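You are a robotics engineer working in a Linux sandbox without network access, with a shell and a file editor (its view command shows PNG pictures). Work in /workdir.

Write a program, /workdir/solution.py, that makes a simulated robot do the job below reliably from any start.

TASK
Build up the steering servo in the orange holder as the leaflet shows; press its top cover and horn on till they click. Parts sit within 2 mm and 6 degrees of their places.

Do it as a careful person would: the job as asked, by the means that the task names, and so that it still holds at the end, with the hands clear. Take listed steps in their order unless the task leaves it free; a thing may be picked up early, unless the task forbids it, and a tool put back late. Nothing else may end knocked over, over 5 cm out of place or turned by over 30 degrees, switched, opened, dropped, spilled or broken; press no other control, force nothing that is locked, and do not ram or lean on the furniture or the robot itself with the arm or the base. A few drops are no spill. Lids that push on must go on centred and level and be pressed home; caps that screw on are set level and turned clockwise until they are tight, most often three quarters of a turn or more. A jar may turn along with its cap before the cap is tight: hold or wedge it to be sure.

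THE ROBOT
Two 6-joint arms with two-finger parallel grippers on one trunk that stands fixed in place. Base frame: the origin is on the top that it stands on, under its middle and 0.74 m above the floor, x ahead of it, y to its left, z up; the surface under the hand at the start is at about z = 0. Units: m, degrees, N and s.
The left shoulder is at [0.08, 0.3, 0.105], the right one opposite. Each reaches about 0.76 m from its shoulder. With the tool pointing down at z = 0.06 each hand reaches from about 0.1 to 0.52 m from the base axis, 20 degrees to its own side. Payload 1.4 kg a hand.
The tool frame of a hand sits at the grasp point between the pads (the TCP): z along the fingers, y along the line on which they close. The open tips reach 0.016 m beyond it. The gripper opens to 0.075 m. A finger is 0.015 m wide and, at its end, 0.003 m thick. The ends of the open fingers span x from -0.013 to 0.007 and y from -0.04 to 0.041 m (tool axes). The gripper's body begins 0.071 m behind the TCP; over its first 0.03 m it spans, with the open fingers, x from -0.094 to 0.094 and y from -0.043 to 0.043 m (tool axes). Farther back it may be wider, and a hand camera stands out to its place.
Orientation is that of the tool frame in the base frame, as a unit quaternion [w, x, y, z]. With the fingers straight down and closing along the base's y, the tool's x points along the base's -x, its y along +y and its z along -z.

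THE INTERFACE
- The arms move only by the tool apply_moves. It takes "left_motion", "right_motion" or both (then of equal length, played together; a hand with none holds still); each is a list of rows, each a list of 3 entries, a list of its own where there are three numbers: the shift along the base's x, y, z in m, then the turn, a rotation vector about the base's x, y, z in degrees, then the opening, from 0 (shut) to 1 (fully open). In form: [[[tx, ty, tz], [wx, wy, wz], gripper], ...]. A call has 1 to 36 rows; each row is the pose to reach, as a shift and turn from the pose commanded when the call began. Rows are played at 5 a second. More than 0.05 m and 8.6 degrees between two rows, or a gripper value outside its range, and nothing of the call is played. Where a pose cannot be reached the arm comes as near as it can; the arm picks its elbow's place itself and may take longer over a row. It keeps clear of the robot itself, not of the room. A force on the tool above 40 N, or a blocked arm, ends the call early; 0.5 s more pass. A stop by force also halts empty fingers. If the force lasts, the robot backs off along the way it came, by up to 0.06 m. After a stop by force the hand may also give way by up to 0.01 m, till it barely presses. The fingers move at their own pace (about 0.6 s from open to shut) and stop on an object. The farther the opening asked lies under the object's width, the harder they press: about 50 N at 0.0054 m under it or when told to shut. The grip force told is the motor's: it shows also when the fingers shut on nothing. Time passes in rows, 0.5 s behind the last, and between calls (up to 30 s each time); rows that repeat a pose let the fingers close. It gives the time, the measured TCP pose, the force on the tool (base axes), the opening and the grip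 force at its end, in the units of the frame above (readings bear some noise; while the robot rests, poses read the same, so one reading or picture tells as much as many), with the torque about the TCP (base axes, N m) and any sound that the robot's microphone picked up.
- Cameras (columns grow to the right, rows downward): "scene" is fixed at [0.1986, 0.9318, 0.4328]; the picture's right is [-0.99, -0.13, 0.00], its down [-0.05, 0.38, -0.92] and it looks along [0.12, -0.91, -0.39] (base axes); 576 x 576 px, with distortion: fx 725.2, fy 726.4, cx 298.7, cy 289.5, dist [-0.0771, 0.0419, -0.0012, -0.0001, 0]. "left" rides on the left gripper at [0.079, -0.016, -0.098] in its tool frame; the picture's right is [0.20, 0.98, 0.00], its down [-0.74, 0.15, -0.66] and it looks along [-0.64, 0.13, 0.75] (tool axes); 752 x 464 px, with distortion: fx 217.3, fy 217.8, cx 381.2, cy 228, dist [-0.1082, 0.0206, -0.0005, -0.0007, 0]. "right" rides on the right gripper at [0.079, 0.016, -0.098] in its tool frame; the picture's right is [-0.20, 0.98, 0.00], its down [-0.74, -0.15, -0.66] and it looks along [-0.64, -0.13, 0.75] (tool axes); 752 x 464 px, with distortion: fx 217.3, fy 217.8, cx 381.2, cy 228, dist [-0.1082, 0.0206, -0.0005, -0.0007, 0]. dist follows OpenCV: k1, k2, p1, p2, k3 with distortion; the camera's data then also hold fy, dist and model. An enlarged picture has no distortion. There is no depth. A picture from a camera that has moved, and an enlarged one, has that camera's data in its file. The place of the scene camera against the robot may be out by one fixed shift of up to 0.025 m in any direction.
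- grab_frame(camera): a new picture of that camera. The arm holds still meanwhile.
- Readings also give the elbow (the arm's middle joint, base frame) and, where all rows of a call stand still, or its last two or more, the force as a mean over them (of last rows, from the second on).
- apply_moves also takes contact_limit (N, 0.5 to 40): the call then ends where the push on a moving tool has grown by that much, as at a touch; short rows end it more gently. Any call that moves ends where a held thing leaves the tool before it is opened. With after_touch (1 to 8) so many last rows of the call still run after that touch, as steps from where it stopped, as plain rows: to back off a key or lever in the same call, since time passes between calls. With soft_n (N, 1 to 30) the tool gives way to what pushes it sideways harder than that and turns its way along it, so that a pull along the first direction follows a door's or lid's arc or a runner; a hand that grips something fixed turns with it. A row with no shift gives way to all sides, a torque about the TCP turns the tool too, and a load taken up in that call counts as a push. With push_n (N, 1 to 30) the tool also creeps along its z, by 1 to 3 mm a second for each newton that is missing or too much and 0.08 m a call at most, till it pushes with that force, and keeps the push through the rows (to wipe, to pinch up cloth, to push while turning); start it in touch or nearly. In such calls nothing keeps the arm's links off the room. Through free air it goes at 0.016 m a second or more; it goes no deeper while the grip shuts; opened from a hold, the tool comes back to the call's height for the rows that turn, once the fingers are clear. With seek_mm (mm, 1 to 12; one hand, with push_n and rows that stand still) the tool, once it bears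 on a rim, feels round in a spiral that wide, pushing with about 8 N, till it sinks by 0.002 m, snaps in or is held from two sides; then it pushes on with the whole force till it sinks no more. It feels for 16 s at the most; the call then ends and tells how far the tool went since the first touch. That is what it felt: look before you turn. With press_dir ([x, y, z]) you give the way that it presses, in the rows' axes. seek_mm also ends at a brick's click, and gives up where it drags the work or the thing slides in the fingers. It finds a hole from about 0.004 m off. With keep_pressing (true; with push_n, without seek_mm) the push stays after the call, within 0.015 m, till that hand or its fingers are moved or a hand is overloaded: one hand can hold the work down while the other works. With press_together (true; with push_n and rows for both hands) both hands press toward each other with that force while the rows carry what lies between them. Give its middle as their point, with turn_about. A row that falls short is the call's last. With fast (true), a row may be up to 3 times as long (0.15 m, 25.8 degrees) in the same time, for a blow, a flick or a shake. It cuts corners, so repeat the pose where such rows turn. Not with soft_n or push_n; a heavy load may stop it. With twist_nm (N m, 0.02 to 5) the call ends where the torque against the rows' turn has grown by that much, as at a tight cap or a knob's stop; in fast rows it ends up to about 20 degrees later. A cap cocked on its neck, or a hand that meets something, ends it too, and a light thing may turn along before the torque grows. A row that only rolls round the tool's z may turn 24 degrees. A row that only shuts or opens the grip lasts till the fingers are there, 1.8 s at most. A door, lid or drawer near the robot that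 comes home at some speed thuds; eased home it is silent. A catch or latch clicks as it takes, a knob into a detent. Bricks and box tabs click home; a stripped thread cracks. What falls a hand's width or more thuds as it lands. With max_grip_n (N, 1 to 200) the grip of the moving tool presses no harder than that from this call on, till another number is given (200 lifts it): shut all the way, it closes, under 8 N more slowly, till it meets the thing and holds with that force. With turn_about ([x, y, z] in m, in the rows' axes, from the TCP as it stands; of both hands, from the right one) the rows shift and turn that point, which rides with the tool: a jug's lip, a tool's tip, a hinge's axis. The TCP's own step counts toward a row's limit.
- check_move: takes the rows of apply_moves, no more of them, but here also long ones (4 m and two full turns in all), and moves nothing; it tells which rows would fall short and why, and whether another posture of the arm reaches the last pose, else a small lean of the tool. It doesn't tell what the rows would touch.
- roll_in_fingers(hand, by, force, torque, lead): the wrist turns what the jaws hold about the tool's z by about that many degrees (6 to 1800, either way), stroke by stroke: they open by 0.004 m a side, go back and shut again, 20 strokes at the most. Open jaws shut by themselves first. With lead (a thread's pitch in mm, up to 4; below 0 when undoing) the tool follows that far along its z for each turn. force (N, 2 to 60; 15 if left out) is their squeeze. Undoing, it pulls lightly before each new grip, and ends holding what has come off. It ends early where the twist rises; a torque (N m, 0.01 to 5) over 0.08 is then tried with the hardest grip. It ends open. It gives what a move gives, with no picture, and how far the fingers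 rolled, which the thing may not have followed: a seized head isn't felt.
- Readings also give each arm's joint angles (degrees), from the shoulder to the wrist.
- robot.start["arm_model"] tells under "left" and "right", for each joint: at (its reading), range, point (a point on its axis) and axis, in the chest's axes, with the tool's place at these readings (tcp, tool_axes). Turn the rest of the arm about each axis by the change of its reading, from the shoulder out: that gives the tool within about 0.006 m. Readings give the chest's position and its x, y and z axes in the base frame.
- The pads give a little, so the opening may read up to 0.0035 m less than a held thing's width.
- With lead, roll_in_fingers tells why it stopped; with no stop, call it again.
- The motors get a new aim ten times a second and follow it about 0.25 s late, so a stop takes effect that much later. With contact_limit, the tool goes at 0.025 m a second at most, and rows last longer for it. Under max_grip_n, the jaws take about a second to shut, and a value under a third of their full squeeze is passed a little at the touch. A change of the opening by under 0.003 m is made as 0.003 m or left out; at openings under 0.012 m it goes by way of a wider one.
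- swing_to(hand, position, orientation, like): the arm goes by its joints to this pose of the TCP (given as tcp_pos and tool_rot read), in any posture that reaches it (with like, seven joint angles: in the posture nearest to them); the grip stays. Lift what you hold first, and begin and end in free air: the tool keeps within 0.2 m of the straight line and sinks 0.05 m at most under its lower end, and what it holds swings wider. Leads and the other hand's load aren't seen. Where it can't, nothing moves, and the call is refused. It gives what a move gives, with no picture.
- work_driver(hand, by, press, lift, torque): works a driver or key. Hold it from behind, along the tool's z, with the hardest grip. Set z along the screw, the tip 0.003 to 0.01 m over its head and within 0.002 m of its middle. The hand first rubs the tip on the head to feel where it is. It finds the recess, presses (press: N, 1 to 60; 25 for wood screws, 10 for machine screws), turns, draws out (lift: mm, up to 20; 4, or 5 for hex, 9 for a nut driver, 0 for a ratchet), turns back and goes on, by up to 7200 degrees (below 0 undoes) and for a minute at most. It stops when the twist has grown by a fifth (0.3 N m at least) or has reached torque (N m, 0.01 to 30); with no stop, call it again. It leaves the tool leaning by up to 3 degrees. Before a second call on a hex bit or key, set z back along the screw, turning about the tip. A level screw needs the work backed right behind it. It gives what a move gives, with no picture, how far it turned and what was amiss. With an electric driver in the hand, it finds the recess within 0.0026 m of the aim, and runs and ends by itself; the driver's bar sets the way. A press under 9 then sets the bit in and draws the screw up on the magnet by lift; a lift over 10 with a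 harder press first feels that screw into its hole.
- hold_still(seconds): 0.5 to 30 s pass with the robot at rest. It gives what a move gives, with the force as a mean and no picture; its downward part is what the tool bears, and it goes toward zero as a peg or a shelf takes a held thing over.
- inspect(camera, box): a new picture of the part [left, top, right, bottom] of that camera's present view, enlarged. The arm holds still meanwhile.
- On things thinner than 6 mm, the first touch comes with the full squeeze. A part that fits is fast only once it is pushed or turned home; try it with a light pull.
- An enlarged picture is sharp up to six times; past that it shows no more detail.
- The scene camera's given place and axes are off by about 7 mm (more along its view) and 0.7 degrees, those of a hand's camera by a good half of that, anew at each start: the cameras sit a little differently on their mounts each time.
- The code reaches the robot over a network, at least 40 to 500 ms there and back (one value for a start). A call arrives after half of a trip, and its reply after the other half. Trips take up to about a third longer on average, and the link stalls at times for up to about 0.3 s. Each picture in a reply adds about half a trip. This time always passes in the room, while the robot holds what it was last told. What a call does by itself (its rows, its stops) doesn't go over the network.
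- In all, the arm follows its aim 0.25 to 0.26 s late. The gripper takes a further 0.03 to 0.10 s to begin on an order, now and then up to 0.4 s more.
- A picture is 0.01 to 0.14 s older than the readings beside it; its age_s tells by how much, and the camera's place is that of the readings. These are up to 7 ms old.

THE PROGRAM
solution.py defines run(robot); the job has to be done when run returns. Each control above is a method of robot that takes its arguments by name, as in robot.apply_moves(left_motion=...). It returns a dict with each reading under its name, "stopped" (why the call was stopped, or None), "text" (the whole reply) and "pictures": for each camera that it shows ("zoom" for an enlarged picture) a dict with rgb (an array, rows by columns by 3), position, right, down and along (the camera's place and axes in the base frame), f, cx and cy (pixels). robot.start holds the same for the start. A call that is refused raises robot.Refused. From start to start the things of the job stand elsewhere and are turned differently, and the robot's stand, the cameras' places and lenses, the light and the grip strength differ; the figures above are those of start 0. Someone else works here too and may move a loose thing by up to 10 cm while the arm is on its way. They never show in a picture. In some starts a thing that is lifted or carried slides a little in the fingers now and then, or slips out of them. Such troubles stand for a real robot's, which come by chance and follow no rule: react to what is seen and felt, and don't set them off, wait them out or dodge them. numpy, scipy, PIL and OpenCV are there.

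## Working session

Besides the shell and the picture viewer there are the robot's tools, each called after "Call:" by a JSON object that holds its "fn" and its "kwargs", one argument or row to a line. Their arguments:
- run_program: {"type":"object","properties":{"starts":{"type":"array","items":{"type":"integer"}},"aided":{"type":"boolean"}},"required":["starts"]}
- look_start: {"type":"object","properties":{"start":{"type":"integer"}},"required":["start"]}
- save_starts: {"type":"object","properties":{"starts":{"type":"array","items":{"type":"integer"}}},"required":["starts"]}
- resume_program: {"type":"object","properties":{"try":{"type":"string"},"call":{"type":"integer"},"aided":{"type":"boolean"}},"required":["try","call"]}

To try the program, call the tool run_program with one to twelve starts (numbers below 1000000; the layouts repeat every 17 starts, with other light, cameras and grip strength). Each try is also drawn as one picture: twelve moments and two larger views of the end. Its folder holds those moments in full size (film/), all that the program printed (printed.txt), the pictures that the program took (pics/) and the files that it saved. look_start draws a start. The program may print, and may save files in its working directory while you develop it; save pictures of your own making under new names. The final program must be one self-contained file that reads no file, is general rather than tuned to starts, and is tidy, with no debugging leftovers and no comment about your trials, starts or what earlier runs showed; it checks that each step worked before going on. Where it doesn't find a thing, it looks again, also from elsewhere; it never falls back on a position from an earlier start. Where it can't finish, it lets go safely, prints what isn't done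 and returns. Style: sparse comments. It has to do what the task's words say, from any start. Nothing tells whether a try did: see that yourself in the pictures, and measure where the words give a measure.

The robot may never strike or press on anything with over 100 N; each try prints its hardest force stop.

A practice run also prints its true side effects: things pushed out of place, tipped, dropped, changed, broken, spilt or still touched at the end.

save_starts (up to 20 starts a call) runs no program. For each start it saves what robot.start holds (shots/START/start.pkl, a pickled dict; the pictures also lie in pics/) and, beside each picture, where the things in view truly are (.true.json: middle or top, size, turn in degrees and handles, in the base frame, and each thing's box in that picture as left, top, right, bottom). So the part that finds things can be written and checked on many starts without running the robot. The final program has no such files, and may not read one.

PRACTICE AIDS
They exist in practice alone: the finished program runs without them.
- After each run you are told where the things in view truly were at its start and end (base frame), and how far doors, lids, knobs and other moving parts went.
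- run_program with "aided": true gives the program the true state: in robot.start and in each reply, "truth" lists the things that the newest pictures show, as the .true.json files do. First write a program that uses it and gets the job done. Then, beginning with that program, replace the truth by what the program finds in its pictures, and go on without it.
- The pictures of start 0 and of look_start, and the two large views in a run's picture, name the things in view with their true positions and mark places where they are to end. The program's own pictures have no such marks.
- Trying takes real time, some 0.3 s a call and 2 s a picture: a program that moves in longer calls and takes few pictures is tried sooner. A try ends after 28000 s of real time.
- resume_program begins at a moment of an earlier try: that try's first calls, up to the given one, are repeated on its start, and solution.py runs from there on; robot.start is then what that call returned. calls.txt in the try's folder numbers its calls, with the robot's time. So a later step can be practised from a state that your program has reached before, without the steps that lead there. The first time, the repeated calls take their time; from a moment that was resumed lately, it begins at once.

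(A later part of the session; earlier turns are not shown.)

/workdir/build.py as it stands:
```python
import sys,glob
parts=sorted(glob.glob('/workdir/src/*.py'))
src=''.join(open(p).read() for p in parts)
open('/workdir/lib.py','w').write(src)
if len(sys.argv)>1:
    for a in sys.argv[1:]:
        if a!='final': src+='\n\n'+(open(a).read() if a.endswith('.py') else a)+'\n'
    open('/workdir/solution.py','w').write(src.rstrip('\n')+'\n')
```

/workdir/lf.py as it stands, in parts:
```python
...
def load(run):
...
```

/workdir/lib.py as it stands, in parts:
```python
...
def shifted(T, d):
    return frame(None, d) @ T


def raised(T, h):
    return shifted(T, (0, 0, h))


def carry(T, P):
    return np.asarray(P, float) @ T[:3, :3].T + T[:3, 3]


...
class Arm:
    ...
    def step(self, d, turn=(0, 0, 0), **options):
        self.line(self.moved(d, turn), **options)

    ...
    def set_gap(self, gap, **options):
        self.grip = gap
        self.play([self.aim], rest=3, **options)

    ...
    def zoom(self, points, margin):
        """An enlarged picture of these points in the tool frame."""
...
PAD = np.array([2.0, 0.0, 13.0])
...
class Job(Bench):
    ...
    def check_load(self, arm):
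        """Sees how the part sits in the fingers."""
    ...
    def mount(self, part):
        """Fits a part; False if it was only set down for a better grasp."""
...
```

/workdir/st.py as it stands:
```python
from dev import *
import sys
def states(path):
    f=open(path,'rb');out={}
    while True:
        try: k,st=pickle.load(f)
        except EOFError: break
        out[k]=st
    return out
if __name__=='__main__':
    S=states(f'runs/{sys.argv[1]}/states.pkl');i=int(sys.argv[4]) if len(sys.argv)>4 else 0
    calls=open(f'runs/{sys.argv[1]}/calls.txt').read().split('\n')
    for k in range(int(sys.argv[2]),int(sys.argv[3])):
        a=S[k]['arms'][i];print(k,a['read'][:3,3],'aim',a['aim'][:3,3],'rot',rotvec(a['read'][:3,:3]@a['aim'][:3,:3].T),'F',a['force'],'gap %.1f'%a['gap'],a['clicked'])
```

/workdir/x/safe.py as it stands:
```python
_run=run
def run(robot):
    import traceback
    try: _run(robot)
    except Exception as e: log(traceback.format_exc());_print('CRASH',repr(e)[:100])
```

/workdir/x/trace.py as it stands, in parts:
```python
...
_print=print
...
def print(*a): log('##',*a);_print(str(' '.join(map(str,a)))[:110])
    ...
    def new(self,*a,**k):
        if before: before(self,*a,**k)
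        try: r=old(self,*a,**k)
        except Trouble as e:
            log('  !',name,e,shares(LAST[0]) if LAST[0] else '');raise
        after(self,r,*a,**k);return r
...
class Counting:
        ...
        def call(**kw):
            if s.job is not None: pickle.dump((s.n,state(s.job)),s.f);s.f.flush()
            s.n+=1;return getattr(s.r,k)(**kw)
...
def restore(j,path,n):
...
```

```bash
cd /workdir && grep -n "dust seal" runs/028_start35/log.txt | head -60
```

```text
329:== plan dust seal (492.7,190.5,20.0 yaw -109.8 tilt 0.0) 34.1 left [45.8  0. ] call 492
331:  l dust seal ok (491.9,188.7,18.5 yaw -110.2 tilt 0.1) f178 q=1.00 n=127 [lip:0.98 rim:1.00]
332:  l dust seal ok (491.9,188.9,19.1 yaw -110.9 tilt 0.0) f179 q=0.99 n=139 [lip:0.95 rim:1.00]
334:== will drop dust seal 5
335:## the dust seal slipped out of the fingers
339:  l dust seal NO (490.6,188.4,18.3 yaw -109.9 tilt 0.0) f182 q=0.09 n=15 [lip:0.44 rim:0.00]
352:== plan dust seal (479.4,180.8,12.0 yaw -0.1 tilt 0.0) 30.2 left [-120.86    0.  ] call 533
353:  l dust seal ok (479.6,178.3,10.7 yaw 4.0 tilt 0.0) f188 q=0.94 n=82 [lip:0.72 rim:1.00]
354:  l dust seal ok (478.7,179.3,11.0 yaw 4.1 tilt 0.1) f189 q=0.94 n=112 [lip:0.71 rim:1.00]
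355:  l dust seal ok (479.0,180.1,11.9 yaw 4.3 tilt 0.2) f190 q=0.95 n=129 [lip:0.92 rim:0.95]
356:  l dust seal ok (479.0,180.2,11.9 yaw 4.4 tilt 0.2) f191 q=0.95 n=131 [lip:0.91 rim:0.96]
357:  l dust seal ok (479.1,180.6,12.1 yaw 3.8 tilt 0.2) f192 q=0.95 n=132 [lip:0.91 rim:0.97]
358:  ! take the fingers missed the dust seal f192 q=0.95 n=132 [lip:0.91 rim:0.97]
359:## the fingers missed the dust seal
363:  l dust seal NO (491.2,189.8,18.1 yaw -109.7 tilt 0.0) f195 q=0.09 n=17 [lip:0.46 rim:0.00]
373:== plan dust seal (477.1,181.6,12.0 yaw -0.1 tilt 0.0) 27.4 left [29.15 24.  ] call 579
374:  l dust seal ok (477.1,180.4,11.1 yaw 4.1 tilt 0.1) f201 q=0.93 n=81 [lip:0.67 rim:1.00]
375:  l dust seal ok (476.5,180.2,11.5 yaw 3.3 tilt 0.3) f202 q=0.92 n=105 [lip:0.78 rim:0.96]
376:  l dust seal ok (477.0,181.2,11.7 yaw 2.5 tilt 0.1) f203 q=0.95 n=109 [lip:0.76 rim:1.00]
377:  l dust seal ok (477.3,182.0,11.9 yaw 2.6 tilt 0.1) f204 q=0.95 n=111 [lip:0.76 rim:1.00]
378:  l dust seal ok (477.1,182.1,11.4 yaw 2.0 tilt 0.1) f205 q=0.97 n=116 [lip:0.83 rim:1.00]
379:  ! take the fingers missed the dust seal f205 q=0.97 n=116 [lip:0.83 rim:1.00]
380:## the fingers missed the dust seal
384:  l dust seal NO (490.5,190.9,17.3 yaw -109.6 tilt 0.0) f208 q=0.08 n=14 [lip:0.38 rim:0.00]
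394:== plan dust seal (476.3,184.1,12.0 yaw -0.0 tilt 0.0) 26.9 left [14.45  8.  ] call 624
395:  l dust seal ok (476.0,182.5,10.1 yaw 4.2 tilt 0.0) f214 q=0.94 n=84 [lip:0.70 rim:1.00]
396:  l dust seal ok (475.4,183.0,11.2 yaw 4.3 tilt 0.2) f215 q=0.93 n=107 [lip:0.65 rim:1.00]
397:  l dust seal ok (475.5,183.3,11.7 yaw 4.5 tilt 0.2) f216 q=0.93 n=112 [lip:0.64 rim:1.00]
398:  l dust seal ok (475.7,183.9,12.1 yaw 5.5 tilt 0.3) f217 q=0.94 n=119 [lip:0.69 rim:1.00]
399:  l dust seal ok (475.7,184.1,11.8 yaw 5.6 tilt 0.3) f218 q=0.93 n=116 [lip:0.67 rim:1.00]
400:  l dust seal ok (475.7,183.9,11.8 yaw 5.7 tilt 0.3) f219 q=0.95 n=119 [lip:0.73 rim:1.00]
401:  l dust seal ok (475.7,184.2,11.9 yaw 6.0 tilt 0.3) f220 q=0.93 n=117 [lip:0.65 rim:1.00]
402:  ! take the fingers missed the dust seal f220 q=0.93 n=117 [lip:0.65 rim:1.00]
403:## the fingers missed the dust seal
407:  l dust seal NO (490.6,187.7,18.1 yaw -110.1 tilt 0.0) f223 q=0.10 n=17 [lip:0.47 rim:0.00]
417:== plan dust seal (476.7,183.2,12.0 yaw -0.1 tilt 0.0) 20.3 left [29.34 24.  ] call 674
418:  l dust seal ok (476.6,183.5,10.5 yaw 3.8 tilt 0.1) f229 q=0.92 n=78 [lip:0.58 rim:1.00]
419:  l dust seal ok (476.1,183.0,11.7 yaw 2.6 tilt 0.3) f230 q=0.93 n=103 [lip:0.75 rim:0.97]
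420:  l dust seal ok (476.3,184.8,11.7 yaw 2.5 tilt 0.0) f231 q=0.96 n=113 [lip:0.83 rim:0.99]
421:  l dust seal ok (476.7,185.0,11.7 yaw 2.5 tilt 0.1) f232 q=0.94 n=110 [lip:0.76 rim:0.99]
422:  ! take the fingers missed the dust seal f232 q=0.94 n=110 [lip:0.76 rim:0.99]
423:## the fingers missed the dust seal
427:  l dust seal NO (490.8,189.8,18.4 yaw -109.7 tilt 0.0) f235 q=0.10 n=18 [lip:0.51 rim:0.00]
437:== plan dust seal (476.4,184.8,12.0 yaw -0.1 tilt 0.0) 22.8 left [14.54  0.  ] call 717
438:  l dust seal ok (475.8,183.5,10.4 yaw -4.1 tilt 0.0) f241 q=0.95 n=85 [lip:0.73 rim:1.00]
439:  l dust seal ok (475.0,183.6,11.4 yaw -4.4 tilt 0.1) f242 q=0.97 n=119 [lip:0.86 rim:1.00]
440:  l dust seal ok (474.9,183.6,11.8 yaw -4.8 tilt 0.1) f243 q=0.95 n=125 [lip:0.77 rim:1.00]
441:  l dust seal ok (475.0,184.2,11.8 yaw -4.7 tilt 0.1) f244 q=0.98 n=133 [lip:0.89 rim:1.00]
442:  ! take the fingers missed the dust seal f244 q=0.98 n=133 [lip:0.89 rim:1.00]
443:## the fingers missed the dust seal
447:  l dust seal NO (490.9,188.6,18.3 yaw -110.1 tilt 0.0) f247 q=0.10 n=17 [lip:0.49 rim:0.00]
457:== plan dust seal (476.5,184.5,12.0 yaw -0.3 tilt 0.0) 21.5 left [-0.5 32. ] call 760
458:  l dust seal ok (477.5,184.5,11.0 yaw -4.6 tilt 0.1) f253 q=0.91 n=73 [lip:0.56 rim:1.00]
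459:  l dust seal ok (476.5,185.7,11.5 yaw -4.2 tilt 0.2) f254 q=0.93 n=101 [lip:0.64 rim:1.00]
460:  l dust seal ok (477.0,185.3,11.9 yaw -4.8 tilt 0.1) f255 q=0.97 n=110 [lip:0.91 rim:0.99]
461:  l dust seal ok (476.9,185.9,12.1 yaw -4.9 tilt 0.1) f256 q=0.96 n=110 [lip:0.91 rim:0.97]
462:  l dust seal ok (477.2,185.9,11.7 yaw -5.3 tilt 0.1) f257 q=0.98 n=113 [lip:0.95 rim:0.99]
463:  ! take the fingers missed the dust seal f257 q=0.98 n=113 [lip:0.95 rim:0.99]
464:## the fingers missed the dust seal
468:  l dust seal NO (490.9,191.5,18.0 yaw -109.6 tilt 0.0) f260 q=0.14 n=18 [lip:0.40 rim:0.07]
```

```bash
cd /workdir && python3 st.py 028_start35 533 560; sed -n 534,560p runs/028_start35/calls.txt | cut -c1-160; ls runs/028_start35 runs/028_start35/pics | head -30
```

```text
533 [487.8 176.9 139. ] aim [488.85 178.41 138.25] rot [ 0.3  -0.19  0.3 ] F [0.9 0.  0.7] gap 74.9 False
534 [485.8 174.3 134.8] aim [486.71 175.44 137.3 ] rot [0.07 0.48 0.1 ] F [-3.4  1.1 -1.7] gap 49.2 False
535 [485.8 174.3 134.8] aim [486.71 175.44 137.3 ] rot [0.07 0.48 0.1 ] F [-3.4  1.1 -1.7] gap 49.2 False
536 [487.7 172.4  54. ] aim [487.55 173.18  51.65] rot [-0.24 -0.38  0.08] F [-1.6  0.   0.4] gap 31.2 False
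537 [487.7 172.4  54. ] aim [487.55 173.18  51.65] rot [-0.24 -0.38  0.08] F [-1.6  0.   0.4] gap 31.2 False
538 [485.7 174.1  35. ] aim [486.18 174.77  33.43] rot [-0.2  -0.22  0.18] F [ 0.  -0.6  0.4] gap 31.2 False
539 [485.7 174.1  35. ] aim [486.18 174.77  33.43] rot [-0.2  -0.22  0.18] F [ 0.  -0.6  0.4] gap 31.2 False
540 [486.  174.   34.6] aim [487.08 175.3   31.85] rot [-0.15 -0.31  0.18] F [0.4 0.  0.4] gap 31.2 False
541 [486.  174.   34.6] aim [487.08 175.3   31.85] rot [-0.15 -0.31  0.18] F [0.4 0.  0.4] gap 31.2 False
542 [486.3 174.5  34. ] aim [487.6  176.    30.66] rot [-0.11 -0.16  0.08] F [-0.4  0.9  0.4] gap 31.2 False
543 [486.3 174.5  34. ] aim [487.6  176.    30.66] rot [-0.11 -0.16  0.08] F [-0.4  0.9  0.4] gap 31.2 False
544 [486.9 174.3  31.3] aim [487.6  175.99  28.66] rot [-0.16 -0.31  0.08] F [0.2 0.  0.8] gap 31.2 False
545 [487.3 174.3  30.8] aim [487.61 175.99  26.66] rot [-0.16 -0.31  0.18] F [ 1.  -0.6  2.4] gap 31.2 False
546 [487.3 174.4  30.9] aim [487.62 175.99  24.67] rot [-0.3  -0.52  0.18] F [ 0.5 -0.7  2.6] gap 31.2 False
547 [487.4 174.6  30.7] aim [487.62 175.99  22.67] rot [-0.3  -0.52  0.18] F [ 1.4 -1.1  3.4] gap 31.2 False
548 [484.3 176.   30.5] aim [487.62 175.99  22.67] rot [ 0.09 -0.05 -0.08] F [-0.59 -0.17  2.99] gap 10.3 False
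549 [488.7 174.3  30.8] aim [487.62 175.99  22.67] rot [-0.33 -0.94 -0.17] F [-1.02  0.01  2.46] gap 30.2 False
550 [488.1 174.6 134. ] aim [487.21 176.13 137.03] rot [ 0.24  0.5  -0.28] F [-1.   0.1 -0.4] gap 30.2 False
551 [485.7 176.9 137.1] aim [487.3  179.39 137.51] rot [ 0.07  0.02 -0.28] F [ 4.6 -1.4  1.7] gap 74.9 False
552 [485.7 176.9 137.1] aim [487.3  179.39 137.51] rot [ 0.07  0.02 -0.28] F [ 4.6 -1.4  1.7] gap 74.9 False
553 [485.7 176.9 137.1] aim [487.3  179.39 137.51] rot [ 0.07  0.02 -0.28] F [ 4.6 -1.4  1.7] gap 74.9 False
554 [485.7 176.9 137.1] aim [487.3  179.39 137.51] rot [ 0.07  0.02 -0.28] F [ 4.6 -1.4  1.7] gap 74.9 False
555 [485.7 176.9 137.1] aim [487.3  179.39 137.51] rot [ 0.07  0.02 -0.28] F [ 4.6 -1.4  1.7] gap 74.9 False
556 [485.7 176.9 137.1] aim [487.3  179.39 137.51] rot [ 0.07  0.02 -0.28] F [ 4.6 -1.4  1.7] gap 74.9 False
557 [485.7 176.9 137.1] aim [487.3  179.39 137.51] rot [ 0.07  0.02 -0.28] F [ 4.6 -1.4  1.7] gap 74.9 False
558 [485.7 176.9 137.1] aim [487.3  179.39 137.51] rot [ 0.07  0.02 -0.28] F [ 4.6 -1.4  1.7] gap 74.9 False
559 [485.7 176.9 137.1] aim [487.3  179.39 137.51] rot [ 0.07  0.02 -0.28] F [ 4.6 -1.4  1.7] gap 74.9 False
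534 859.1 s apply_moves
535 859.4 s inspect
536 861.7 s apply_moves
537 862.1 s inspect
538 863.8 s apply_moves
539 864.2 s inspect
540 865.6 s apply_moves
541 866.0 s inspect
542 867.5 s apply_moves
543 867.8 s inspect
544 869.5 s apply_moves
545 871.0 s apply_moves
546 872.5 s apply_moves
547 874.1 s apply_moves
548 877.2 s apply_moves
549 879.1 s apply_moves
550 881.6 s apply_moves
551 886.1 s apply_moves
552 886.5 s inspect
553 887.1 s grab_frame
554 887.7 s inspect
555 888.3 s inspect
556 888.9 s grab_frame
557 889.5 s inspect
558 890.2 s inspect
559 890.8 s inspect
560 891.6 s inspect
runs/028_start35:
calls.txt
f001.pkl
f002.pkl
f003.pkl
f004.pkl
f005.pkl
f006.pkl
f007.pkl
f008.pkl
f009.pkl
f010.pkl
f011.pkl
f012.pkl
f013.pkl
f014.pkl
f015.pkl
f017.pkl
f018.pkl
f019.pkl
f021.pkl
f022.pkl
f023.pkl
f024.pkl
f025.pkl
f026.pkl
f027.pkl
f028.pkl
f029.pkl
f030.pkl
```

```bash
cd /workdir && sed -n 329,352p runs/028_start35/log.txt | cut -c1-200; echo; grep -A12 "plan dust seal" runs/026_start20/log.txt | cut -c1-200; cat > gaps.py <<'E'
import sys,re
from st import *
run=sys.argv[1]
S=states(f'runs/{run}/states.pkl')
prev=None
for k in sorted(S):
    for i in (0,1):
        a=S[k]['arms'][i]
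        if k>int(sys.argv[2]) and k-1 in S and a['grip']!=S[k-1]['arms'][i]['grip'] and a['grip']==0 and k+1 in S:
            b=S[k+1]['arms'][i];print(k,i,'gap %.1f -> %.1f'%(a['gap'],b['gap']),'lag %.1f'%(a['read'][2,3]-a['aim'][2,3]),'shift',(inv(a['read'])@b['read'])[:3,3],a['force'])
E
python3 gaps.py 028_start35 400; python3 gaps.py 028_start37 400;python3 gaps.py 028_start34 300
```

```text
== plan dust seal (492.7,190.5,20.0 yaw -109.8 tilt 0.0) 34.1 left [45.8  0. ] call 492
  l peg block ok (486.3,246.8,1.2 yaw -109.8 tilt 0.4) f177 q=0.99 n=171 [slab:0.99]
  l dust seal ok (491.9,188.7,18.5 yaw -110.2 tilt 0.1) f178 q=1.00 n=127 [lip:0.98 rim:1.00]
  l dust seal ok (491.9,188.9,19.1 yaw -110.9 tilt 0.0) f179 q=0.99 n=139 [lip:0.95 rim:1.00]
    took [ 0.8  -0.   17.62] gap 14.9 call 501
== will drop dust seal 5
## the dust seal slipped out of the fingers
    combing [461.88 168.24   0.  ] call 506
  l holder ok (308.7,99.7,4.7 yaw -135.9 tilt 0.0) f180 q=0.97 n=58 [plate:1.00 screws:0.83]
  l peg block ok (485.8,247.6,1.0 yaw -109.9 tilt 0.2) f181 q=0.98 n=188 [slab:0.98]
  l dust seal NO (490.6,188.4,18.3 yaw -109.9 tilt 0.0) f182 q=0.09 n=15 [lip:0.44 rim:0.00]
      peek [461.88 196.24  14.  ] -> [472.33 178.81  26.73] q 0.66 m 17 tilt 66
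      peek [489.88 168.24  14.  ] -> [480.58 179.22  11.06] q 0.94 m 41 tilt 0
      peek [489.88 196.24  14.  ] -> [480.45 179.26  11.39] q 0.93 m 41 tilt 0
      peek [461.88 112.24   2.  ] -> [458.98  98.5   -0.28] q 0.57 m 10 tilt 91
  l holder NO (293.4,74.3,-19.6 yaw -139.7 tilt 0.0) f183 q=0.00 n=0 []
  l peg block ok (486.4,249.4,-0.3 yaw -109.6 tilt 0.2) f184 q=0.99 n=197 [slab:0.99]
  l holder ok (310.6,98.5,-1.2 yaw -135.4 tilt 0.2) f185 q=0.95 n=277 [frame:0.99 plate:0.99 rim:0.74 screws:0.84]
  l peg block ok (485.4,247.3,0.3 yaw -109.8 tilt 0.0) f186 q=1.00 n=33 [slab:1.00]
      r187
    examined [480.45 179.26  11.39] -> [479.44 180.82  14.4 ] q 0.93 m 48 (479.4,180.8,12.4 yaw -0.1 tilt 0.1)
    comb True (479.4,180.8,12.0 yaw -0.1 tilt 0.0)
    TRUTH [([0.486, 0.181, 0.014], 0)]
== plan dust seal (479.4,180.8,12.0 yaw -0.1 tilt 0.0) 30.2 left [-120.86    0.  ] call 533

== plan dust seal (462.9,188.6,20.0 yaw -128.7 tilt 0.0) 34.2 left [14.53  0.  ] call 289
  l peg block ok (475.1,250.1,0.1 yaw -128.7 tilt 0.5) f126 q=0.99 n=149 [slab:0.99]
  l dust seal ok (461.5,189.8,19.3 yaw -128.3 tilt 0.3) f127 q=0.99 n=129 [lip:0.96 rim:1.00]
  l dust seal ok (461.3,188.1,19.8 yaw -128.1 tilt 0.3) f128 q=0.95 n=138 [lip:0.95 rim:0.96]
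  l dust seal ok (461.5,187.9,20.4 yaw -127.8 tilt 0.1) f129 q=0.95 n=141 [lip:0.96 rim:0.95]
  l dust seal ok (461.1,189.2,19.4 yaw -127.2 tilt 0.2) f130 q=0.93 n=136 [lip:0.93 rim:0.93]
    took [ 1.77  0.01 15.32] gap 15.3 call 302
  l holder ok (319.1,98.2,1.2 yaw -134.2 tilt 0.6) f131 q=0.93 n=305 [frame:0.82 plate:1.00 rim:0.77 screws:0.93]
    load [ 1.67 -0.01 14.08] change [-0.08  0.07  1.24  0.7  -0.25 -1.46] f132 q=0.89 n=97 [lip:0.84 rim:0.91] gap 15.3
  l holder ok (317.2,97.0,-0.2 yaw -134.2 tilt 0.2) f133 q=0.94 n=374 [frame:0.81 plate:1.00 rim:0.95 screws:0.92]
    at [ 1.7   0.   17.58] tilt 1.2 lag 0.1 f 0.4
  l holder ok (317.1,96.6,0.2 yaw -134.2 tilt 0.2) f134 q=0.98 n=376 [frame:1.00 plate:1.00 rim:0.93 screws:0.86]
    at [-2.31 -1.1   1.49] tilt 0.2 lag 1.8 f 1.0
423 0 gap 30.7 -> 14.9 lag 8.3 shift [ 0.63 -1.48  0.11] [ 1.6 -0.2  3.3]
456 0 gap 46.1 -> 31.2 lag 2.6 shift [1.24 0.07 0.74] [0.3 0.4 0.1]
499 0 gap 30.2 -> 14.9 lag -0.1 shift [-0.13 -0.34 -2.99] [2.  0.7 0.3]
547 0 gap 31.2 -> 10.3 lag 8.0 shift [-0.41 -3.38 -0.02] [ 1.4 -1.1  3.4]
592 0 gap 30.0 -> 11.5 lag 6.8 shift [-0.    1.7   0.03] [ 0.2 -0.8  3. ]
642 0 gap 29.8 -> 10.1 lag 6.2 shift [ 0.48  0.75 -0.32] [ 2.4 -0.3  2.6]
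685 0 gap 29.8 -> 11.3 lag 6.0 shift [-0.52  0.83  0.22] [ 0.  -0.9  3. ]
729 0 gap 29.3 -> 11.3 lag 6.1 shift [ 0.21  0.78 -0.04] [ 0.4 -0.1  3.2]
773 0 gap 31.2 -> 10.6 lag 5.5 shift [-0.34  1.21  0.35] [0.  0.5 3.9]
821 0 gap 30.0 -> 11.5 lag 5.8 shift [ 0.3  -0.34  0.1 ] [2.2 0.2 3.5]
865 0 gap 30.0 -> 11.3 lag 6.2 shift [-1.09  0.71  1.02] [-1.3  0.6  5.1]
910 0 gap 30.0 -> 11.5 lag 6.1 shift [-0.51 -0.2   0.07] [ 0.3 -0.3  1.9]
953 0 gap 29.8 -> 12.0 lag 6.4 shift [ 0.3  -1.16  0.02] [1.  0.2 2.2]
996 0 gap 29.8 -> 9.6 lag 5.9 shift [-1.05 -6.06 -0.6 ] [-0.6  0.   2.7]
424 1 gap 37.1 -> 21.9 lag 1.0 shift [ 0.48 -0.41  0.61] [-0.7 -1.7  0.4]
468 0 gap 36.7 -> 21.9 lag -0.5 shift [ 0.33 -0.58  0.21] [-0.3 -1.   1.2]
620 1 gap 37.2 -> 22.1 lag 2.6 shift [-0.79 -0.6   1.98] [-0.2  0.3  0.6]
681 0 gap 38.6 -> 21.8 lag 6.4 shift [-0.17  0.14  0.1 ] [ 0.9 -2.4  4.8]
712 0 gap 35.9 -> 20.9 lag 2.0 shift [ 0.5  -0.42  2.42] [0.2 0.2 1.1]
731 0 gap 36.0 -> 20.9 lag -0.1 shift [-0.02  0.86  1.19] [-2.2  1.7  0. ]
759 0 gap 28.9 -> 15.0 lag 0.8 shift [ 0.45 -0.21  0.21] [-0.1  0.4  0. ]
799 0 gap 46.1 -> 31.5 lag 0.7 shift [ 0.24  0.59 -0.02] [-1.2  2.7 -0.2]
841 0 gap 30.3 -> 15.0 lag 0.2 shift [-0.38  0.83 -0.42] [-0.1 -0.1 -0.2]
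890 0 gap 29.9 -> 11.2 lag 7.9 shift [-0.11  1.    0.07] [ 1.7 -0.5  3.6]
936 0 gap 29.9 -> 11.2 lag 7.7 shift [ 0.61  2.47 -0.14] [ 1.3 -1.   4.1]
981 0 gap 29.9 -> 11.2 lag 6.2 shift [-0.32  0.54  0.14] [-1.6 -0.3  3.3]
1027 0 gap 29.8 -> 11.1 lag 8.1 shift [ 0.09  1.35 -0.17] [0.8 0.7 2.8]
1074 0 gap 30.9 -> 10.0 lag 5.8 shift [-1.58 -0.73  1.12] [-2.7 -0.5  3.7]
1119 0 gap 29.8 -> 11.1 lag 6.1 shift [ 0.84  1.3  -0.15] [ 0.3 -0.6  2.8]
1169 0 gap 31.3 -> 9.9 lag 6.1 shift [-0.95  0.43  0.37] [-0.3  0.9  4.9]
1214 0 gap 29.8 -> 11.1 lag 5.3 shift [-0.91 -0.4   0.8 ] [-1.7 -0.8  5. ]
1263 1 gap 30.1 -> 11.2 lag 7.1 shift [-0.56  0.37  0.1 ] [1.5 2.5 2.7]
1310 0 gap 29.8 -> 11.1 lag 6.5 shift [-0.37  0.44  0.1 ] [1.  0.6 3.9]
1355 0 gap 29.8 -> 11.1 lag 5.7 shift [-0.06  1.2  -0.14] [0.8 0.  3.3]
303 0 gap 30.8 -> 14.9 lag 9.0 shift [-0.49 -1.19  0.31] [-0.7  0.5  3.2]
378 0 gap 45.9 -> 31.3 lag -0.7 shift [-1.02  0.04 -1.12] [-1.3  2.7 -0.8]
429 0 gap 30.3 -> 15.0 lag 3.0 shift [0.84 0.12 1.85] [ 1.5  0.7 -0.2]
558 0 gap 30.0 -> 10.0 lag 8.5 shift [-0.65 -5.16  0.66] [ 0.4 -0.6  4.5]
679 0 gap 29.8 -> 11.2 lag 7.4 shift [-0.45 -4.36  0.8 ] [0.3 0.1 3.9]
841 0 gap 29.5 -> 11.3 lag 5.1 shift [-0.39 -2.51  0.8 ] [1.6 1.8 4.2]
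```

Call:
{"fn": "save_starts", "kwargs": {
  "starts": [34,35,36,37,38,39,40,41,42,27]
}}

```text
shots/34: start.pkl, pics/000_scene.true.json, pics/000_right.true.json, pics/000_left.true.json
shots/35: start.pkl, pics/000_scene.true.json, pics/000_right.true.json, pics/000_left.true.json
shots/36: start.pkl, pics/000_scene.true.json, pics/000_right.true.json, pics/000_left.true.json
shots/37: start.pkl, pics/000_scene.true.json, pics/000_right.true.json, pics/000_left.true.json
shots/38: start.pkl, pics/000_scene.true.json, pics/000_right.true.json, pics/000_left.true.json
shots/39: start.pkl, pics/000_scene.true.json, pics/000_right.true.json, pics/000_left.true.json
shots/40: start.pkl, pics/000_scene.true.json, pics/000_right.true.json, pics/000_left.true.json
shots/41: start.pkl, pics/000_scene.true.json, pics/000_right.true.json, pics/000_left.true.json
shots/42: start.pkl, pics/000_scene.true.json, pics/000_right.true.json, pics/000_left.true.json
shots/27: start.pkl, pics/000_scene.true.json, pics/000_right.true.json, pics/000_left.true.json
```

```bash
cd /workdir && cat > x/exp.py <<'E'
def run(robot):
    st=pickle.load(open('/workdir/shots/35/start.pkl','rb'));robot.start=st
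    job=Job(robot);restore(job,'/workdir/runs/028_start35/states.pkl',547)
    arm=job.arms[0];part=job.parts[7]
    def pic(n):
        s=arm.zoom(np.array([PAD]),16);Image.fromarray(s.rgb).save(f'e{n}.png');_print(n,arm.gap,arm.lag)
    pic(0)
    arm.set_gap(0,max_grip_n=12);pic(1)
    arm.set_gap(22);pic(2)
    arm.set_gap(0,max_grip_n=4);pic(3)
    arm.set_gap(22)
    arm.set_gap(14.5,max_grip_n=12);pic(4)
    arm.step((0,0,24),pace=4);pic(5)
E
python3 build.py x/trace.py x/exp.py x/safe.py
```

```text
(no output)
```

Call:
{"fn": "resume_program", "kwargs": {
  "try": "028_start35",
  "call": 547
}}

```text
start 35: the program ran to its end; ended at 892 s after 12 calls; force stops 0; side effects: sv seal is still touched; picture: runs/030_start35/film.png
truly, at the start (base frame, m): servo case middle [0.358, 0.303, 0.03], turned 70.0 degrees; servo gear middle [0.451, 0.209, 0.024], turned -109.0 degrees; servo gear middle [0.485, 0.307, 0.025], turned -109.0 degrees; servo gear middle [0.534, 0.29, 0.025], turned -109.0 degrees; output gear middle [0.468, 0.258, 0.034], turned -109.0 degrees; ball bearing middle [0.517, 0.241, 0.023], turned -109.0 degrees; dust seal middle [0.5, 0.192, 0.022], turned -109.0 degrees; servo top cover middle [0.178, 0.117, 0.015], turned -44.0 degrees; servo horn middle [0.464, 0.093, 0.006], turned -31.0 degrees; peg block middle [0.492, 0.25, 0.013], turned -109.0 degrees; notebook middle [0.191, -0.438, 0.007], turned -143.0 degrees; leaflet middle [0.496, -0.098, 0.133], turned -132.0 degrees
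truly, at the end (base frame, m): servo case middle [0.318, 0.099, 0.036], turned -135.0 degrees; servo gear middle [0.319, 0.1, 0.048], turned 135.0 degrees; servo gear middle [0.307, 0.087, 0.053], turned 99.0 degrees; servo gear middle [0.319, 0.1, 0.058], turned 26.0 degrees; output gear middle [0.307, 0.088, 0.071], turned 106.0 degrees; ball bearing middle [0.307, 0.088, 0.067], turned 149.0 degrees; dust seal middle [0.487, 0.182, 0.033], turned -112.0 degrees; servo top cover middle [0.318, 0.099, 0.059], turned -135.0 degrees; servo horn middle [0.464, 0.093, 0.006], turned -31.0 degrees; peg block middle [0.492, 0.25, 0.013], turned -109.0 degrees; notebook middle [0.191, -0.438, 0.007], turned -143.0 degrees; leaflet middle [0.496, -0.098, 0.133], turned -132.0 degrees; parts bin middle [0.863, 0.219, 0.063], turned -131.0 degrees
0 31.2 8.033144378390531
1 10.3 7.533144378390531
2 22.3 8.033144378390531
3 12.0 7.733144378390527
4 13.700000000000001 7.733144378390527
5 13.4 0.04905476478493398
```

```bash
cd /workdir && python3 -c "
from PIL import Image
ims=[Image.open(f'runs/030_start35/e{i}.png') for i in range(6)]
w,h=ims[0].size;print(w,h)
o=Image.new('RGB',(3*500,2*320))
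for i,m in enumerate(ims): o.paste(m.resize((500,int(500*h/w))),(i%3*500,i//3*320))
o.save('pics/a.png')"
```

```text
752 459
```

View /workdir/pics/a.png

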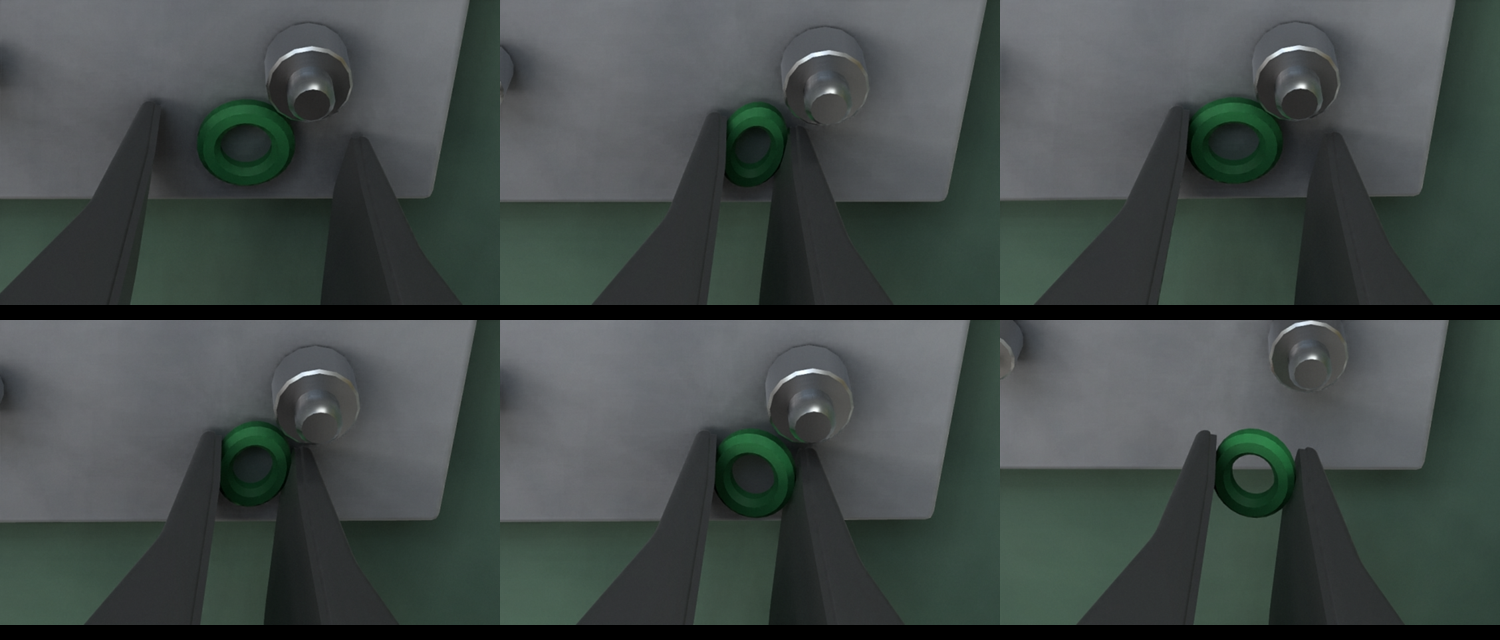

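```bash
cd /workdir && cat > x/exp.py <<'E'
def run(robot):
    st=pickle.load(open('/workdir/shots/35/start.pkl','rb'));robot.start=st
    job=Job(robot);restore(job,'/workdir/runs/028_start35/states.pkl',547)
    arm=job.arms[0];part=job.parts[7]
    def pic(n):
        r=arm.call('hold_still',seconds=0.5);_print(n,arm.gap,r['left_finger_force'])
    for g in (16,15.5,15,14.5,15):
        arm.set_gap(30)
        arm.set_gap(g,max_grip_n=12);pic(g)
    arm.step((0,0,24),pace=4);pic('up')
    arm.load=None;part.held=inv(arm.pose)@raised(part.pose,22);arm.load=part;f=job.check_load(arm);_print(f.quality,f.share)
    arm.step((0,0,-20),pace=4);pic('down');arm.load=None
    arm.set_gap(30);arm.step((0,0,24),pace=4)
    for g in (15,):
        arm.set_gap(30)
        arm.set_gap(g,max_grip_n=12);pic(g);pic(g);pic(g)
    arm.step((0,0,24),pace=4);pic('up')
E
python3 build.py x/trace.py x/exp.py x/safe.py; grep -h ">> call" runs/02[0-7]*/log.txt | grep -i -E "left|slip" | cut -c1-250 | head
```

```text
    >> call 187 ['stopped in row 5 (left hand): the held thing left the tool; the commanded pose is now the measured one'] [0.4683, 0.255, 0.1298] 0.0
    >> call 165 ['stopped in row 4 (left hand): the held thing left the tool; the commanded pose is now the measured one'] [0.5677, 0.3174, 0.092] 0.0056
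    >> call 37 ['left hand out of reach, approached as far as the arm can: row 12 (row 12: joint 4 at its end (1 is at the shoulder); short by 0.006 m and 7.0 degrees)'] [0.2351, -0.0469, 0.14] 0.0751
    >> call 39 ['left hand out of reach, approached as far as the arm can: row 18 (row 18: joint 6 at its end (1 is at the shoulder); short by 0.006 m and 8.0 degrees)'] [0.3647, 0.4398, 0.131] 0.0746
    >> call 41 ['left hand out of reach, approached as far as the arm can: row 10 (row 10: joint 4 at its end (1 is at the shoulder); short by 0.009 m and 7.0 degrees)'] [0.1701, 0.2574, 0.145] 0.0745
    >> call 40 ["left hand out of reach, approached as far as the arm can: row 6 (row 6: the arm would meet the robot's body; short by 0.014 m and 4.0 degrees)"] [0.0495, 0.0568, 0.1401] 0.075
    >> call 42 ['left hand out of reach, approached as far as the arm can: row 16 (row 16: joint 4 at its end (1 is at the shoulder); short by 0.006 m and 3.0 degrees)'] [0.2343, 0.148, 0.1911] 0.0391
    >> call 205 ['left hand out of reach, approached as far as the arm can: row 8 (row 8: joint 4 at its end (1 is at the shoulder); short by 0.021 m and 0.0 degrees)'] [0.2724, 0.3249, 0.1058] 0.0302
    >> call 206 ['left hand out of reach, approached as far as the arm can: row 1 (row 1: joint 4 at its end (1 is at the shoulder); short by 0.011 m and 0.0 degrees)'] [0.2724, 0.3247, 0.1058] 0.0302
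    >> call 113 ['stopped in row 5 (left hand): the held thing left the tool; the commanded pose is now the measured one'] [0.4423, 0.2725, 0.1176] 0.0034
```

Call:
{"fn": "resume_program", "kwargs": {
  "try": "028_start35",
  "call": 547
}}

```text
start 35: the program ran to its end; ended at 927 s after 29 calls; force stops 0; side effects: none; picture: runs/031_start35/film.png
truly, at the start (base frame, m): servo case middle [0.358, 0.303, 0.03], turned 70.0 degrees; servo gear middle [0.451, 0.209, 0.024], turned -109.0 degrees; servo gear middle [0.485, 0.307, 0.025], turned -109.0 degrees; servo gear middle [0.534, 0.29, 0.025], turned -109.0 degrees; output gear middle [0.468, 0.258, 0.034], turned -109.0 degrees; ball bearing middle [0.517, 0.241, 0.023], turned -109.0 degrees; dust seal middle [0.5, 0.192, 0.022], turned -109.0 degrees; servo top cover middle [0.178, 0.117, 0.015], turned -44.0 degrees; servo horn middle [0.464, 0.093, 0.006], turned -31.0 degrees; peg block middle [0.492, 0.25, 0.013], turned -109.0 degrees; notebook middle [0.191, -0.438, 0.007], turned -143.0 degrees; leaflet middle [0.496, -0.098, 0.133], turned -132.0 degrees
truly, at the end (base frame, m): servo case middle [0.318, 0.099, 0.036], turned -135.0 degrees; output gear middle [0.307, 0.088, 0.071], turned 106.0 degrees; dust seal middle [0.487, 0.182, 0.014], turned -113.0 degrees; servo top cover middle [0.318, 0.099, 0.059], turned -135.0 degrees; servo horn middle [0.464, 0.093, 0.006], turned -31.0 degrees; peg block middle [0.492, 0.25, 0.013], turned -109.0 degrees; notebook middle [0.191, -0.438, 0.007], turned -143.0 degrees; leaflet middle [0.496, -0.098, 0.133], turned -132.0 degrees; parts bin middle [0.863, 0.219, 0.063], turned -131.0 degrees
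16 16.6 0.3
15.5 15.8 0.8
15 15.4 2.2
14.5 13.4 2.5
15 13.2 3.3
up 13.2 3.0
0.5170278637770899 {'rim': np.float64(0.5111111111111111), 'lip': np.float64(0.5306122448979592)}
down 13.2 3.3
15 15.6 0.1
15 15.6 0.0
15 15.6 0.1
up 15.6 0.2
```

```bash
cd /workdir && cat > x/exp.py <<'E'
def run(robot):
    st=pickle.load(open('/workdir/shots/35/start.pkl','rb'));robot.start=st
    job=Job(robot);restore(job,'/workdir/runs/028_start35/states.pkl',547)
    arm=job.arms[0];part=job.parts[7]
    def pic(n):
        r=arm.call('hold_still',seconds=0.5);_print(n,arm.gap,r['left_opening'],r['left_finger_force'])
    for g in (1,1,1.5,2,2,3,1):
        arm.set_gap(22)
        arm.set_gap(0,max_grip_n=g);pic(g)
    stood = inv(arm.pose) @ part.pose
    off_middle = carry(stood, (0, 0, part.height))[1]
    part.held, part.pegged, arm.load, arm.clicked = shifted(stood, (0, -off_middle, 0)), False, part, False
    part.across=13
    arm.step((0, 0, 14), pace=4);pic('up')
    job.mount(part)
E
python3 build.py x/trace.py x/exp.py x/safe.py
```

```text
(no output)
```

Call:
{"fn": "resume_program", "kwargs": {
  "try": "028_start35",
  "call": 547
}}

```text
start 35: the program ran to its end; ended at 949 s after 40 calls; force stops 0; side effects: none; picture: runs/032_start35/film.png
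truly, at the start (base frame, m): servo case middle [0.358, 0.303, 0.03], turned 70.0 degrees; servo gear middle [0.451, 0.209, 0.024], turned -109.0 degrees; servo gear middle [0.485, 0.307, 0.025], turned -109.0 degrees; servo gear middle [0.534, 0.29, 0.025], turned -109.0 degrees; output gear middle [0.468, 0.258, 0.034], turned -109.0 degrees; ball bearing middle [0.517, 0.241, 0.023], turned -109.0 degrees; dust seal middle [0.5, 0.192, 0.022], turned -109.0 degrees; servo top cover middle [0.178, 0.117, 0.015], turned -44.0 degrees; servo horn middle [0.464, 0.093, 0.006], turned -31.0 degrees; peg block middle [0.492, 0.25, 0.013], turned -109.0 degrees; notebook middle [0.191, -0.438, 0.007], turned -143.0 degrees; leaflet middle [0.496, -0.098, 0.133], turned -132.0 degrees
truly, at the end (base frame, m): servo case middle [0.318, 0.099, 0.036], turned -135.0 degrees; output gear middle [0.307, 0.087, 0.071], turned 107.0 degrees; ball bearing middle [0.307, 0.087, 0.067], turned 150.0 degrees; dust seal middle [0.307, 0.087, 0.075], turned -134.0 degrees; servo top cover middle [0.318, 0.099, 0.059], turned -135.0 degrees; servo horn middle [0.464, 0.093, 0.006], turned -31.0 degrees; notebook middle [0.191, -0.438, 0.007], turned -143.0 degrees; leaflet middle [0.496, -0.098, 0.133], turned -132.0 degrees; peg block middle [0.493, 0.25, 0.013], turned -109.0 degrees
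1 15.6 0.0156 1.3
1 18.0 0.018 1.1
1.5 19.400000000000002 0.0194 1.1
2 13.2 0.0134 3.4
2 13.899999999999999 0.0139 2.0
3 13.0 0.013 3.8
1 13.4 0.0134 2.8
up 13.4 0.0134 2.7
```

```bash
cd /workdir && cut -c1-200 runs/032_start35/log.txt
```

```text
  l holder ok (309.3,98.3,1.4 yaw -135.8 tilt 0.1) f001 q=0.98 n=295 [frame:1.00 plate:0.99 rim:0.94 screws:0.95]
    load [-2.28  0.33 22.86] change [-1.66 -3.11 -5.85 -0.86 14.35 -0.24] f002 q=0.68 n=67 [lip:0.62 rim:0.71] gap 13.4
  l holder ok (309.5,98.9,-0.0 yaw -135.7 tilt 0.1) f003 q=0.99 n=395 [frame:1.00 plate:1.00 rim:0.97 screws:0.96]
    at [ 5.04 -0.21  9.14] tilt 14.7 lag -0.9 f 1.3
  l holder ok (310.0,98.0,0.1 yaw -135.8 tilt 0.3) f004 q=0.95 n=303 [frame:1.00 plate:1.00 rim:0.56 screws:0.95]
    at [-2.1   0.13  1.32] tilt 0.4 lag 0.5 f 0.6
  l holder ok (309.3,99.4,-0.2 yaw -135.6 tilt 0.2) f005 q=0.96 n=308 [frame:1.00 plate:1.00 rim:0.73 screws:0.95]
    at [0.12 0.47 2.22] tilt 0.4 lag 2.3 f 0.4
    lower, call 32
  l holder ok (309.6,99.2,0.1 yaw -135.6 tilt 0.2) f006 q=0.95 n=304 [frame:1.00 plate:1.00 rim:0.62 screws:0.95]
    at [0.27 0.44 6.6 ] tilt 0.3 lag 2.2 f -0.3
  l holder ok (309.4,98.7,0.2 yaw -135.6 tilt 0.1) f007 q=0.96 n=309 [frame:1.00 plate:1.00 rim:0.69 screws:0.98]
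    at [ 1.05  1.01 -1.5 ] tilt 0.6 lag 1.3 f 2.0
    lowered True
  l holder ok (310.4,99.6,-0.1 yaw -135.6 tilt 0.1) f008 q=0.96 n=310 [frame:1.00 plate:1.00 rim:0.72 screws:0.95]
  l dust seal ok (298.6,89.4,76.5 yaw -10.1 tilt 0.0) f009 q=0.90 n=82 [lip:0.97 rim:0.88]
    set dust seal
```

```bash
cd /workdir && grep -n -A14 "TRUTH" runs/028_start34/log.txt | grep -E "dust seal|TRUTH" | sed -n 1,40p | cut -c1-150
```

```text
120:    TRUTH [([0.319, 0.1, 0.048], 0), ([0.427, 0.248, 0.017], 0)]
196:    TRUTH [([0.449, 0.191, 0.003], 0)]
242:    TRUTH [([0.189, -0.178, 0.015], 0)]
303:    TRUTH [([0.36, 0.166, 0.002], 0)]
304-== plan dust seal (349.9,166.7,0.0 yaw -0.2 tilt 0.0) 30.1 left [50.29  0.  ] call 465
305-  l dust seal ok (349.1,166.3,-1.9 yaw 0.2 tilt 0.0) f165 q=0.96 n=83 [lip:0.83 rim:1.00]
306-  l dust seal ok (350.2,165.7,-0.3 yaw 0.9 tilt 0.1) f166 q=0.87 n=110 [lip:0.82 rim:0.88]
307-  l dust seal NO (350.1,166.2,0.3 yaw 0.5 tilt 0.1) f167 q=0.54 n=79 [lip:0.65 rim:0.52]
308-  l dust seal ok (350.1,166.2,0.2 yaw 0.5 tilt 0.1) f168 q=0.56 n=83 [lip:0.72 rim:0.52]
309-  l dust seal NO (350.0,165.5,0.2 yaw 0.4 tilt 0.1) f169 q=0.50 n=76 [lip:0.62 rim:0.47]
310-  l dust seal NO (349.9,165.5,0.3 yaw -0.0 tilt 0.1) f170 q=0.47 n=71 [lip:0.57 rim:0.44]
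311-  ! take the dust seal is not where it was f170 q=0.47 n=71 [lip:0.57 rim:0.44]
312-## the dust seal is not where it was
331:    TRUTH [([0.36, 0.166, 0.002], 0)]
332-== plan dust seal (349.9,166.7,0.0 yaw -0.3 tilt 0.0) 24.2 left [50.29  0.  ] call 507
333-  l dust seal ok (349.9,165.8,-1.0 yaw -0.7 tilt 0.0) f180 q=0.98 n=86 [lip:0.91 rim:1.00]
334-  l dust seal ok (349.8,166.0,-0.6 yaw -0.1 tilt 0.0) f181 q=0.91 n=116 [lip:0.88 rim:0.92]
335-  l dust seal ok (349.7,165.3,-0.1 yaw 0.3 tilt 0.1) f182 q=0.57 n=85 [lip:0.71 rim:0.53]
336-  l dust seal NO (349.4,164.8,0.6 yaw -0.2 tilt 0.1) f183 q=0.45 n=70 [lip:0.59 rim:0.42]
337-  l dust seal NO (349.4,164.7,0.6 yaw 1.0 tilt 0.1) f184 q=0.49 n=74 [lip:0.59 rim:0.47]
338-  ! take the dust seal is not where it was f184 q=0.49 n=74 [lip:0.59 rim:0.47]
339-## the dust seal is not where it was
356:    TRUTH [([0.36, 0.166, 0.002], 0)]
357-== plan dust seal (349.9,166.7,0.0 yaw -0.2 tilt 0.0) 20.3 left [-129.71   24.  ] call 546
358-  l dust seal ok (349.3,167.6,-0.2 yaw 3.4 tilt 0.1) f193 q=0.95 n=84 [lip:0.75 rim:1.00]
359-  l dust seal ok (348.9,167.8,-0.0 yaw 4.3 tilt 0.4) f194 q=0.84 n=100 [lip:0.78 rim:0.85]
360-  l dust seal ok (349.3,168.0,-0.3 yaw 4.7 tilt 0.5) f195 q=0.93 n=114 [lip:0.81 rim:0.96]
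361-  l dust seal ok (349.3,168.3,0.0 yaw 4.5 tilt 0.3) f196 q=0.92 n=115 [lip:0.85 rim:0.94]
362-  ! take the fingers missed the dust seal f196 q=0.92 n=115 [lip:0.85 rim:0.94]
363-## the fingers missed the dust seal
381:    TRUTH [([0.356, 0.17, 0.002], 0)]
382-== plan dust seal (345.0,170.5,0.0 yaw -0.5 tilt 0.0) 19.8 left [50.56 16.  ] call 592
383-  l dust seal ok (346.7,169.2,-0.8 yaw -0.7 tilt 0.1) f206 q=0.97 n=90 [lip:0.86 rim:1.00]
384-  l dust seal NO (347.7,169.4,0.8 yaw -0.7 tilt 0.0) f207 q=0.00 n=0 [lip:0.00 rim:0.00]
385-  l dust seal NO (350.5,162.1,-6.9 yaw -0.7 tilt 0.0) f208 q=0.02 n=5 [lip:0.10 rim:0.00]
386-  ! take the dust seal is not where it was f208 q=0.02 n=5 [lip:0.10 rim:0.00]
387-## the dust seal is not where it was
405:    TRUTH [([0.356, 0.17, 0.002], 0)]
406-== plan dust seal (345.0,170.6,0.0 yaw -0.3 tilt 0.0) 17.8 left [50.57  0.  ] call 629
407-  l dust seal ok (344.9,169.8,-1.3 yaw -4.4 tilt 0.0) f218 q=0.98 n=86 [lip:0.91 rim:1.00]
```

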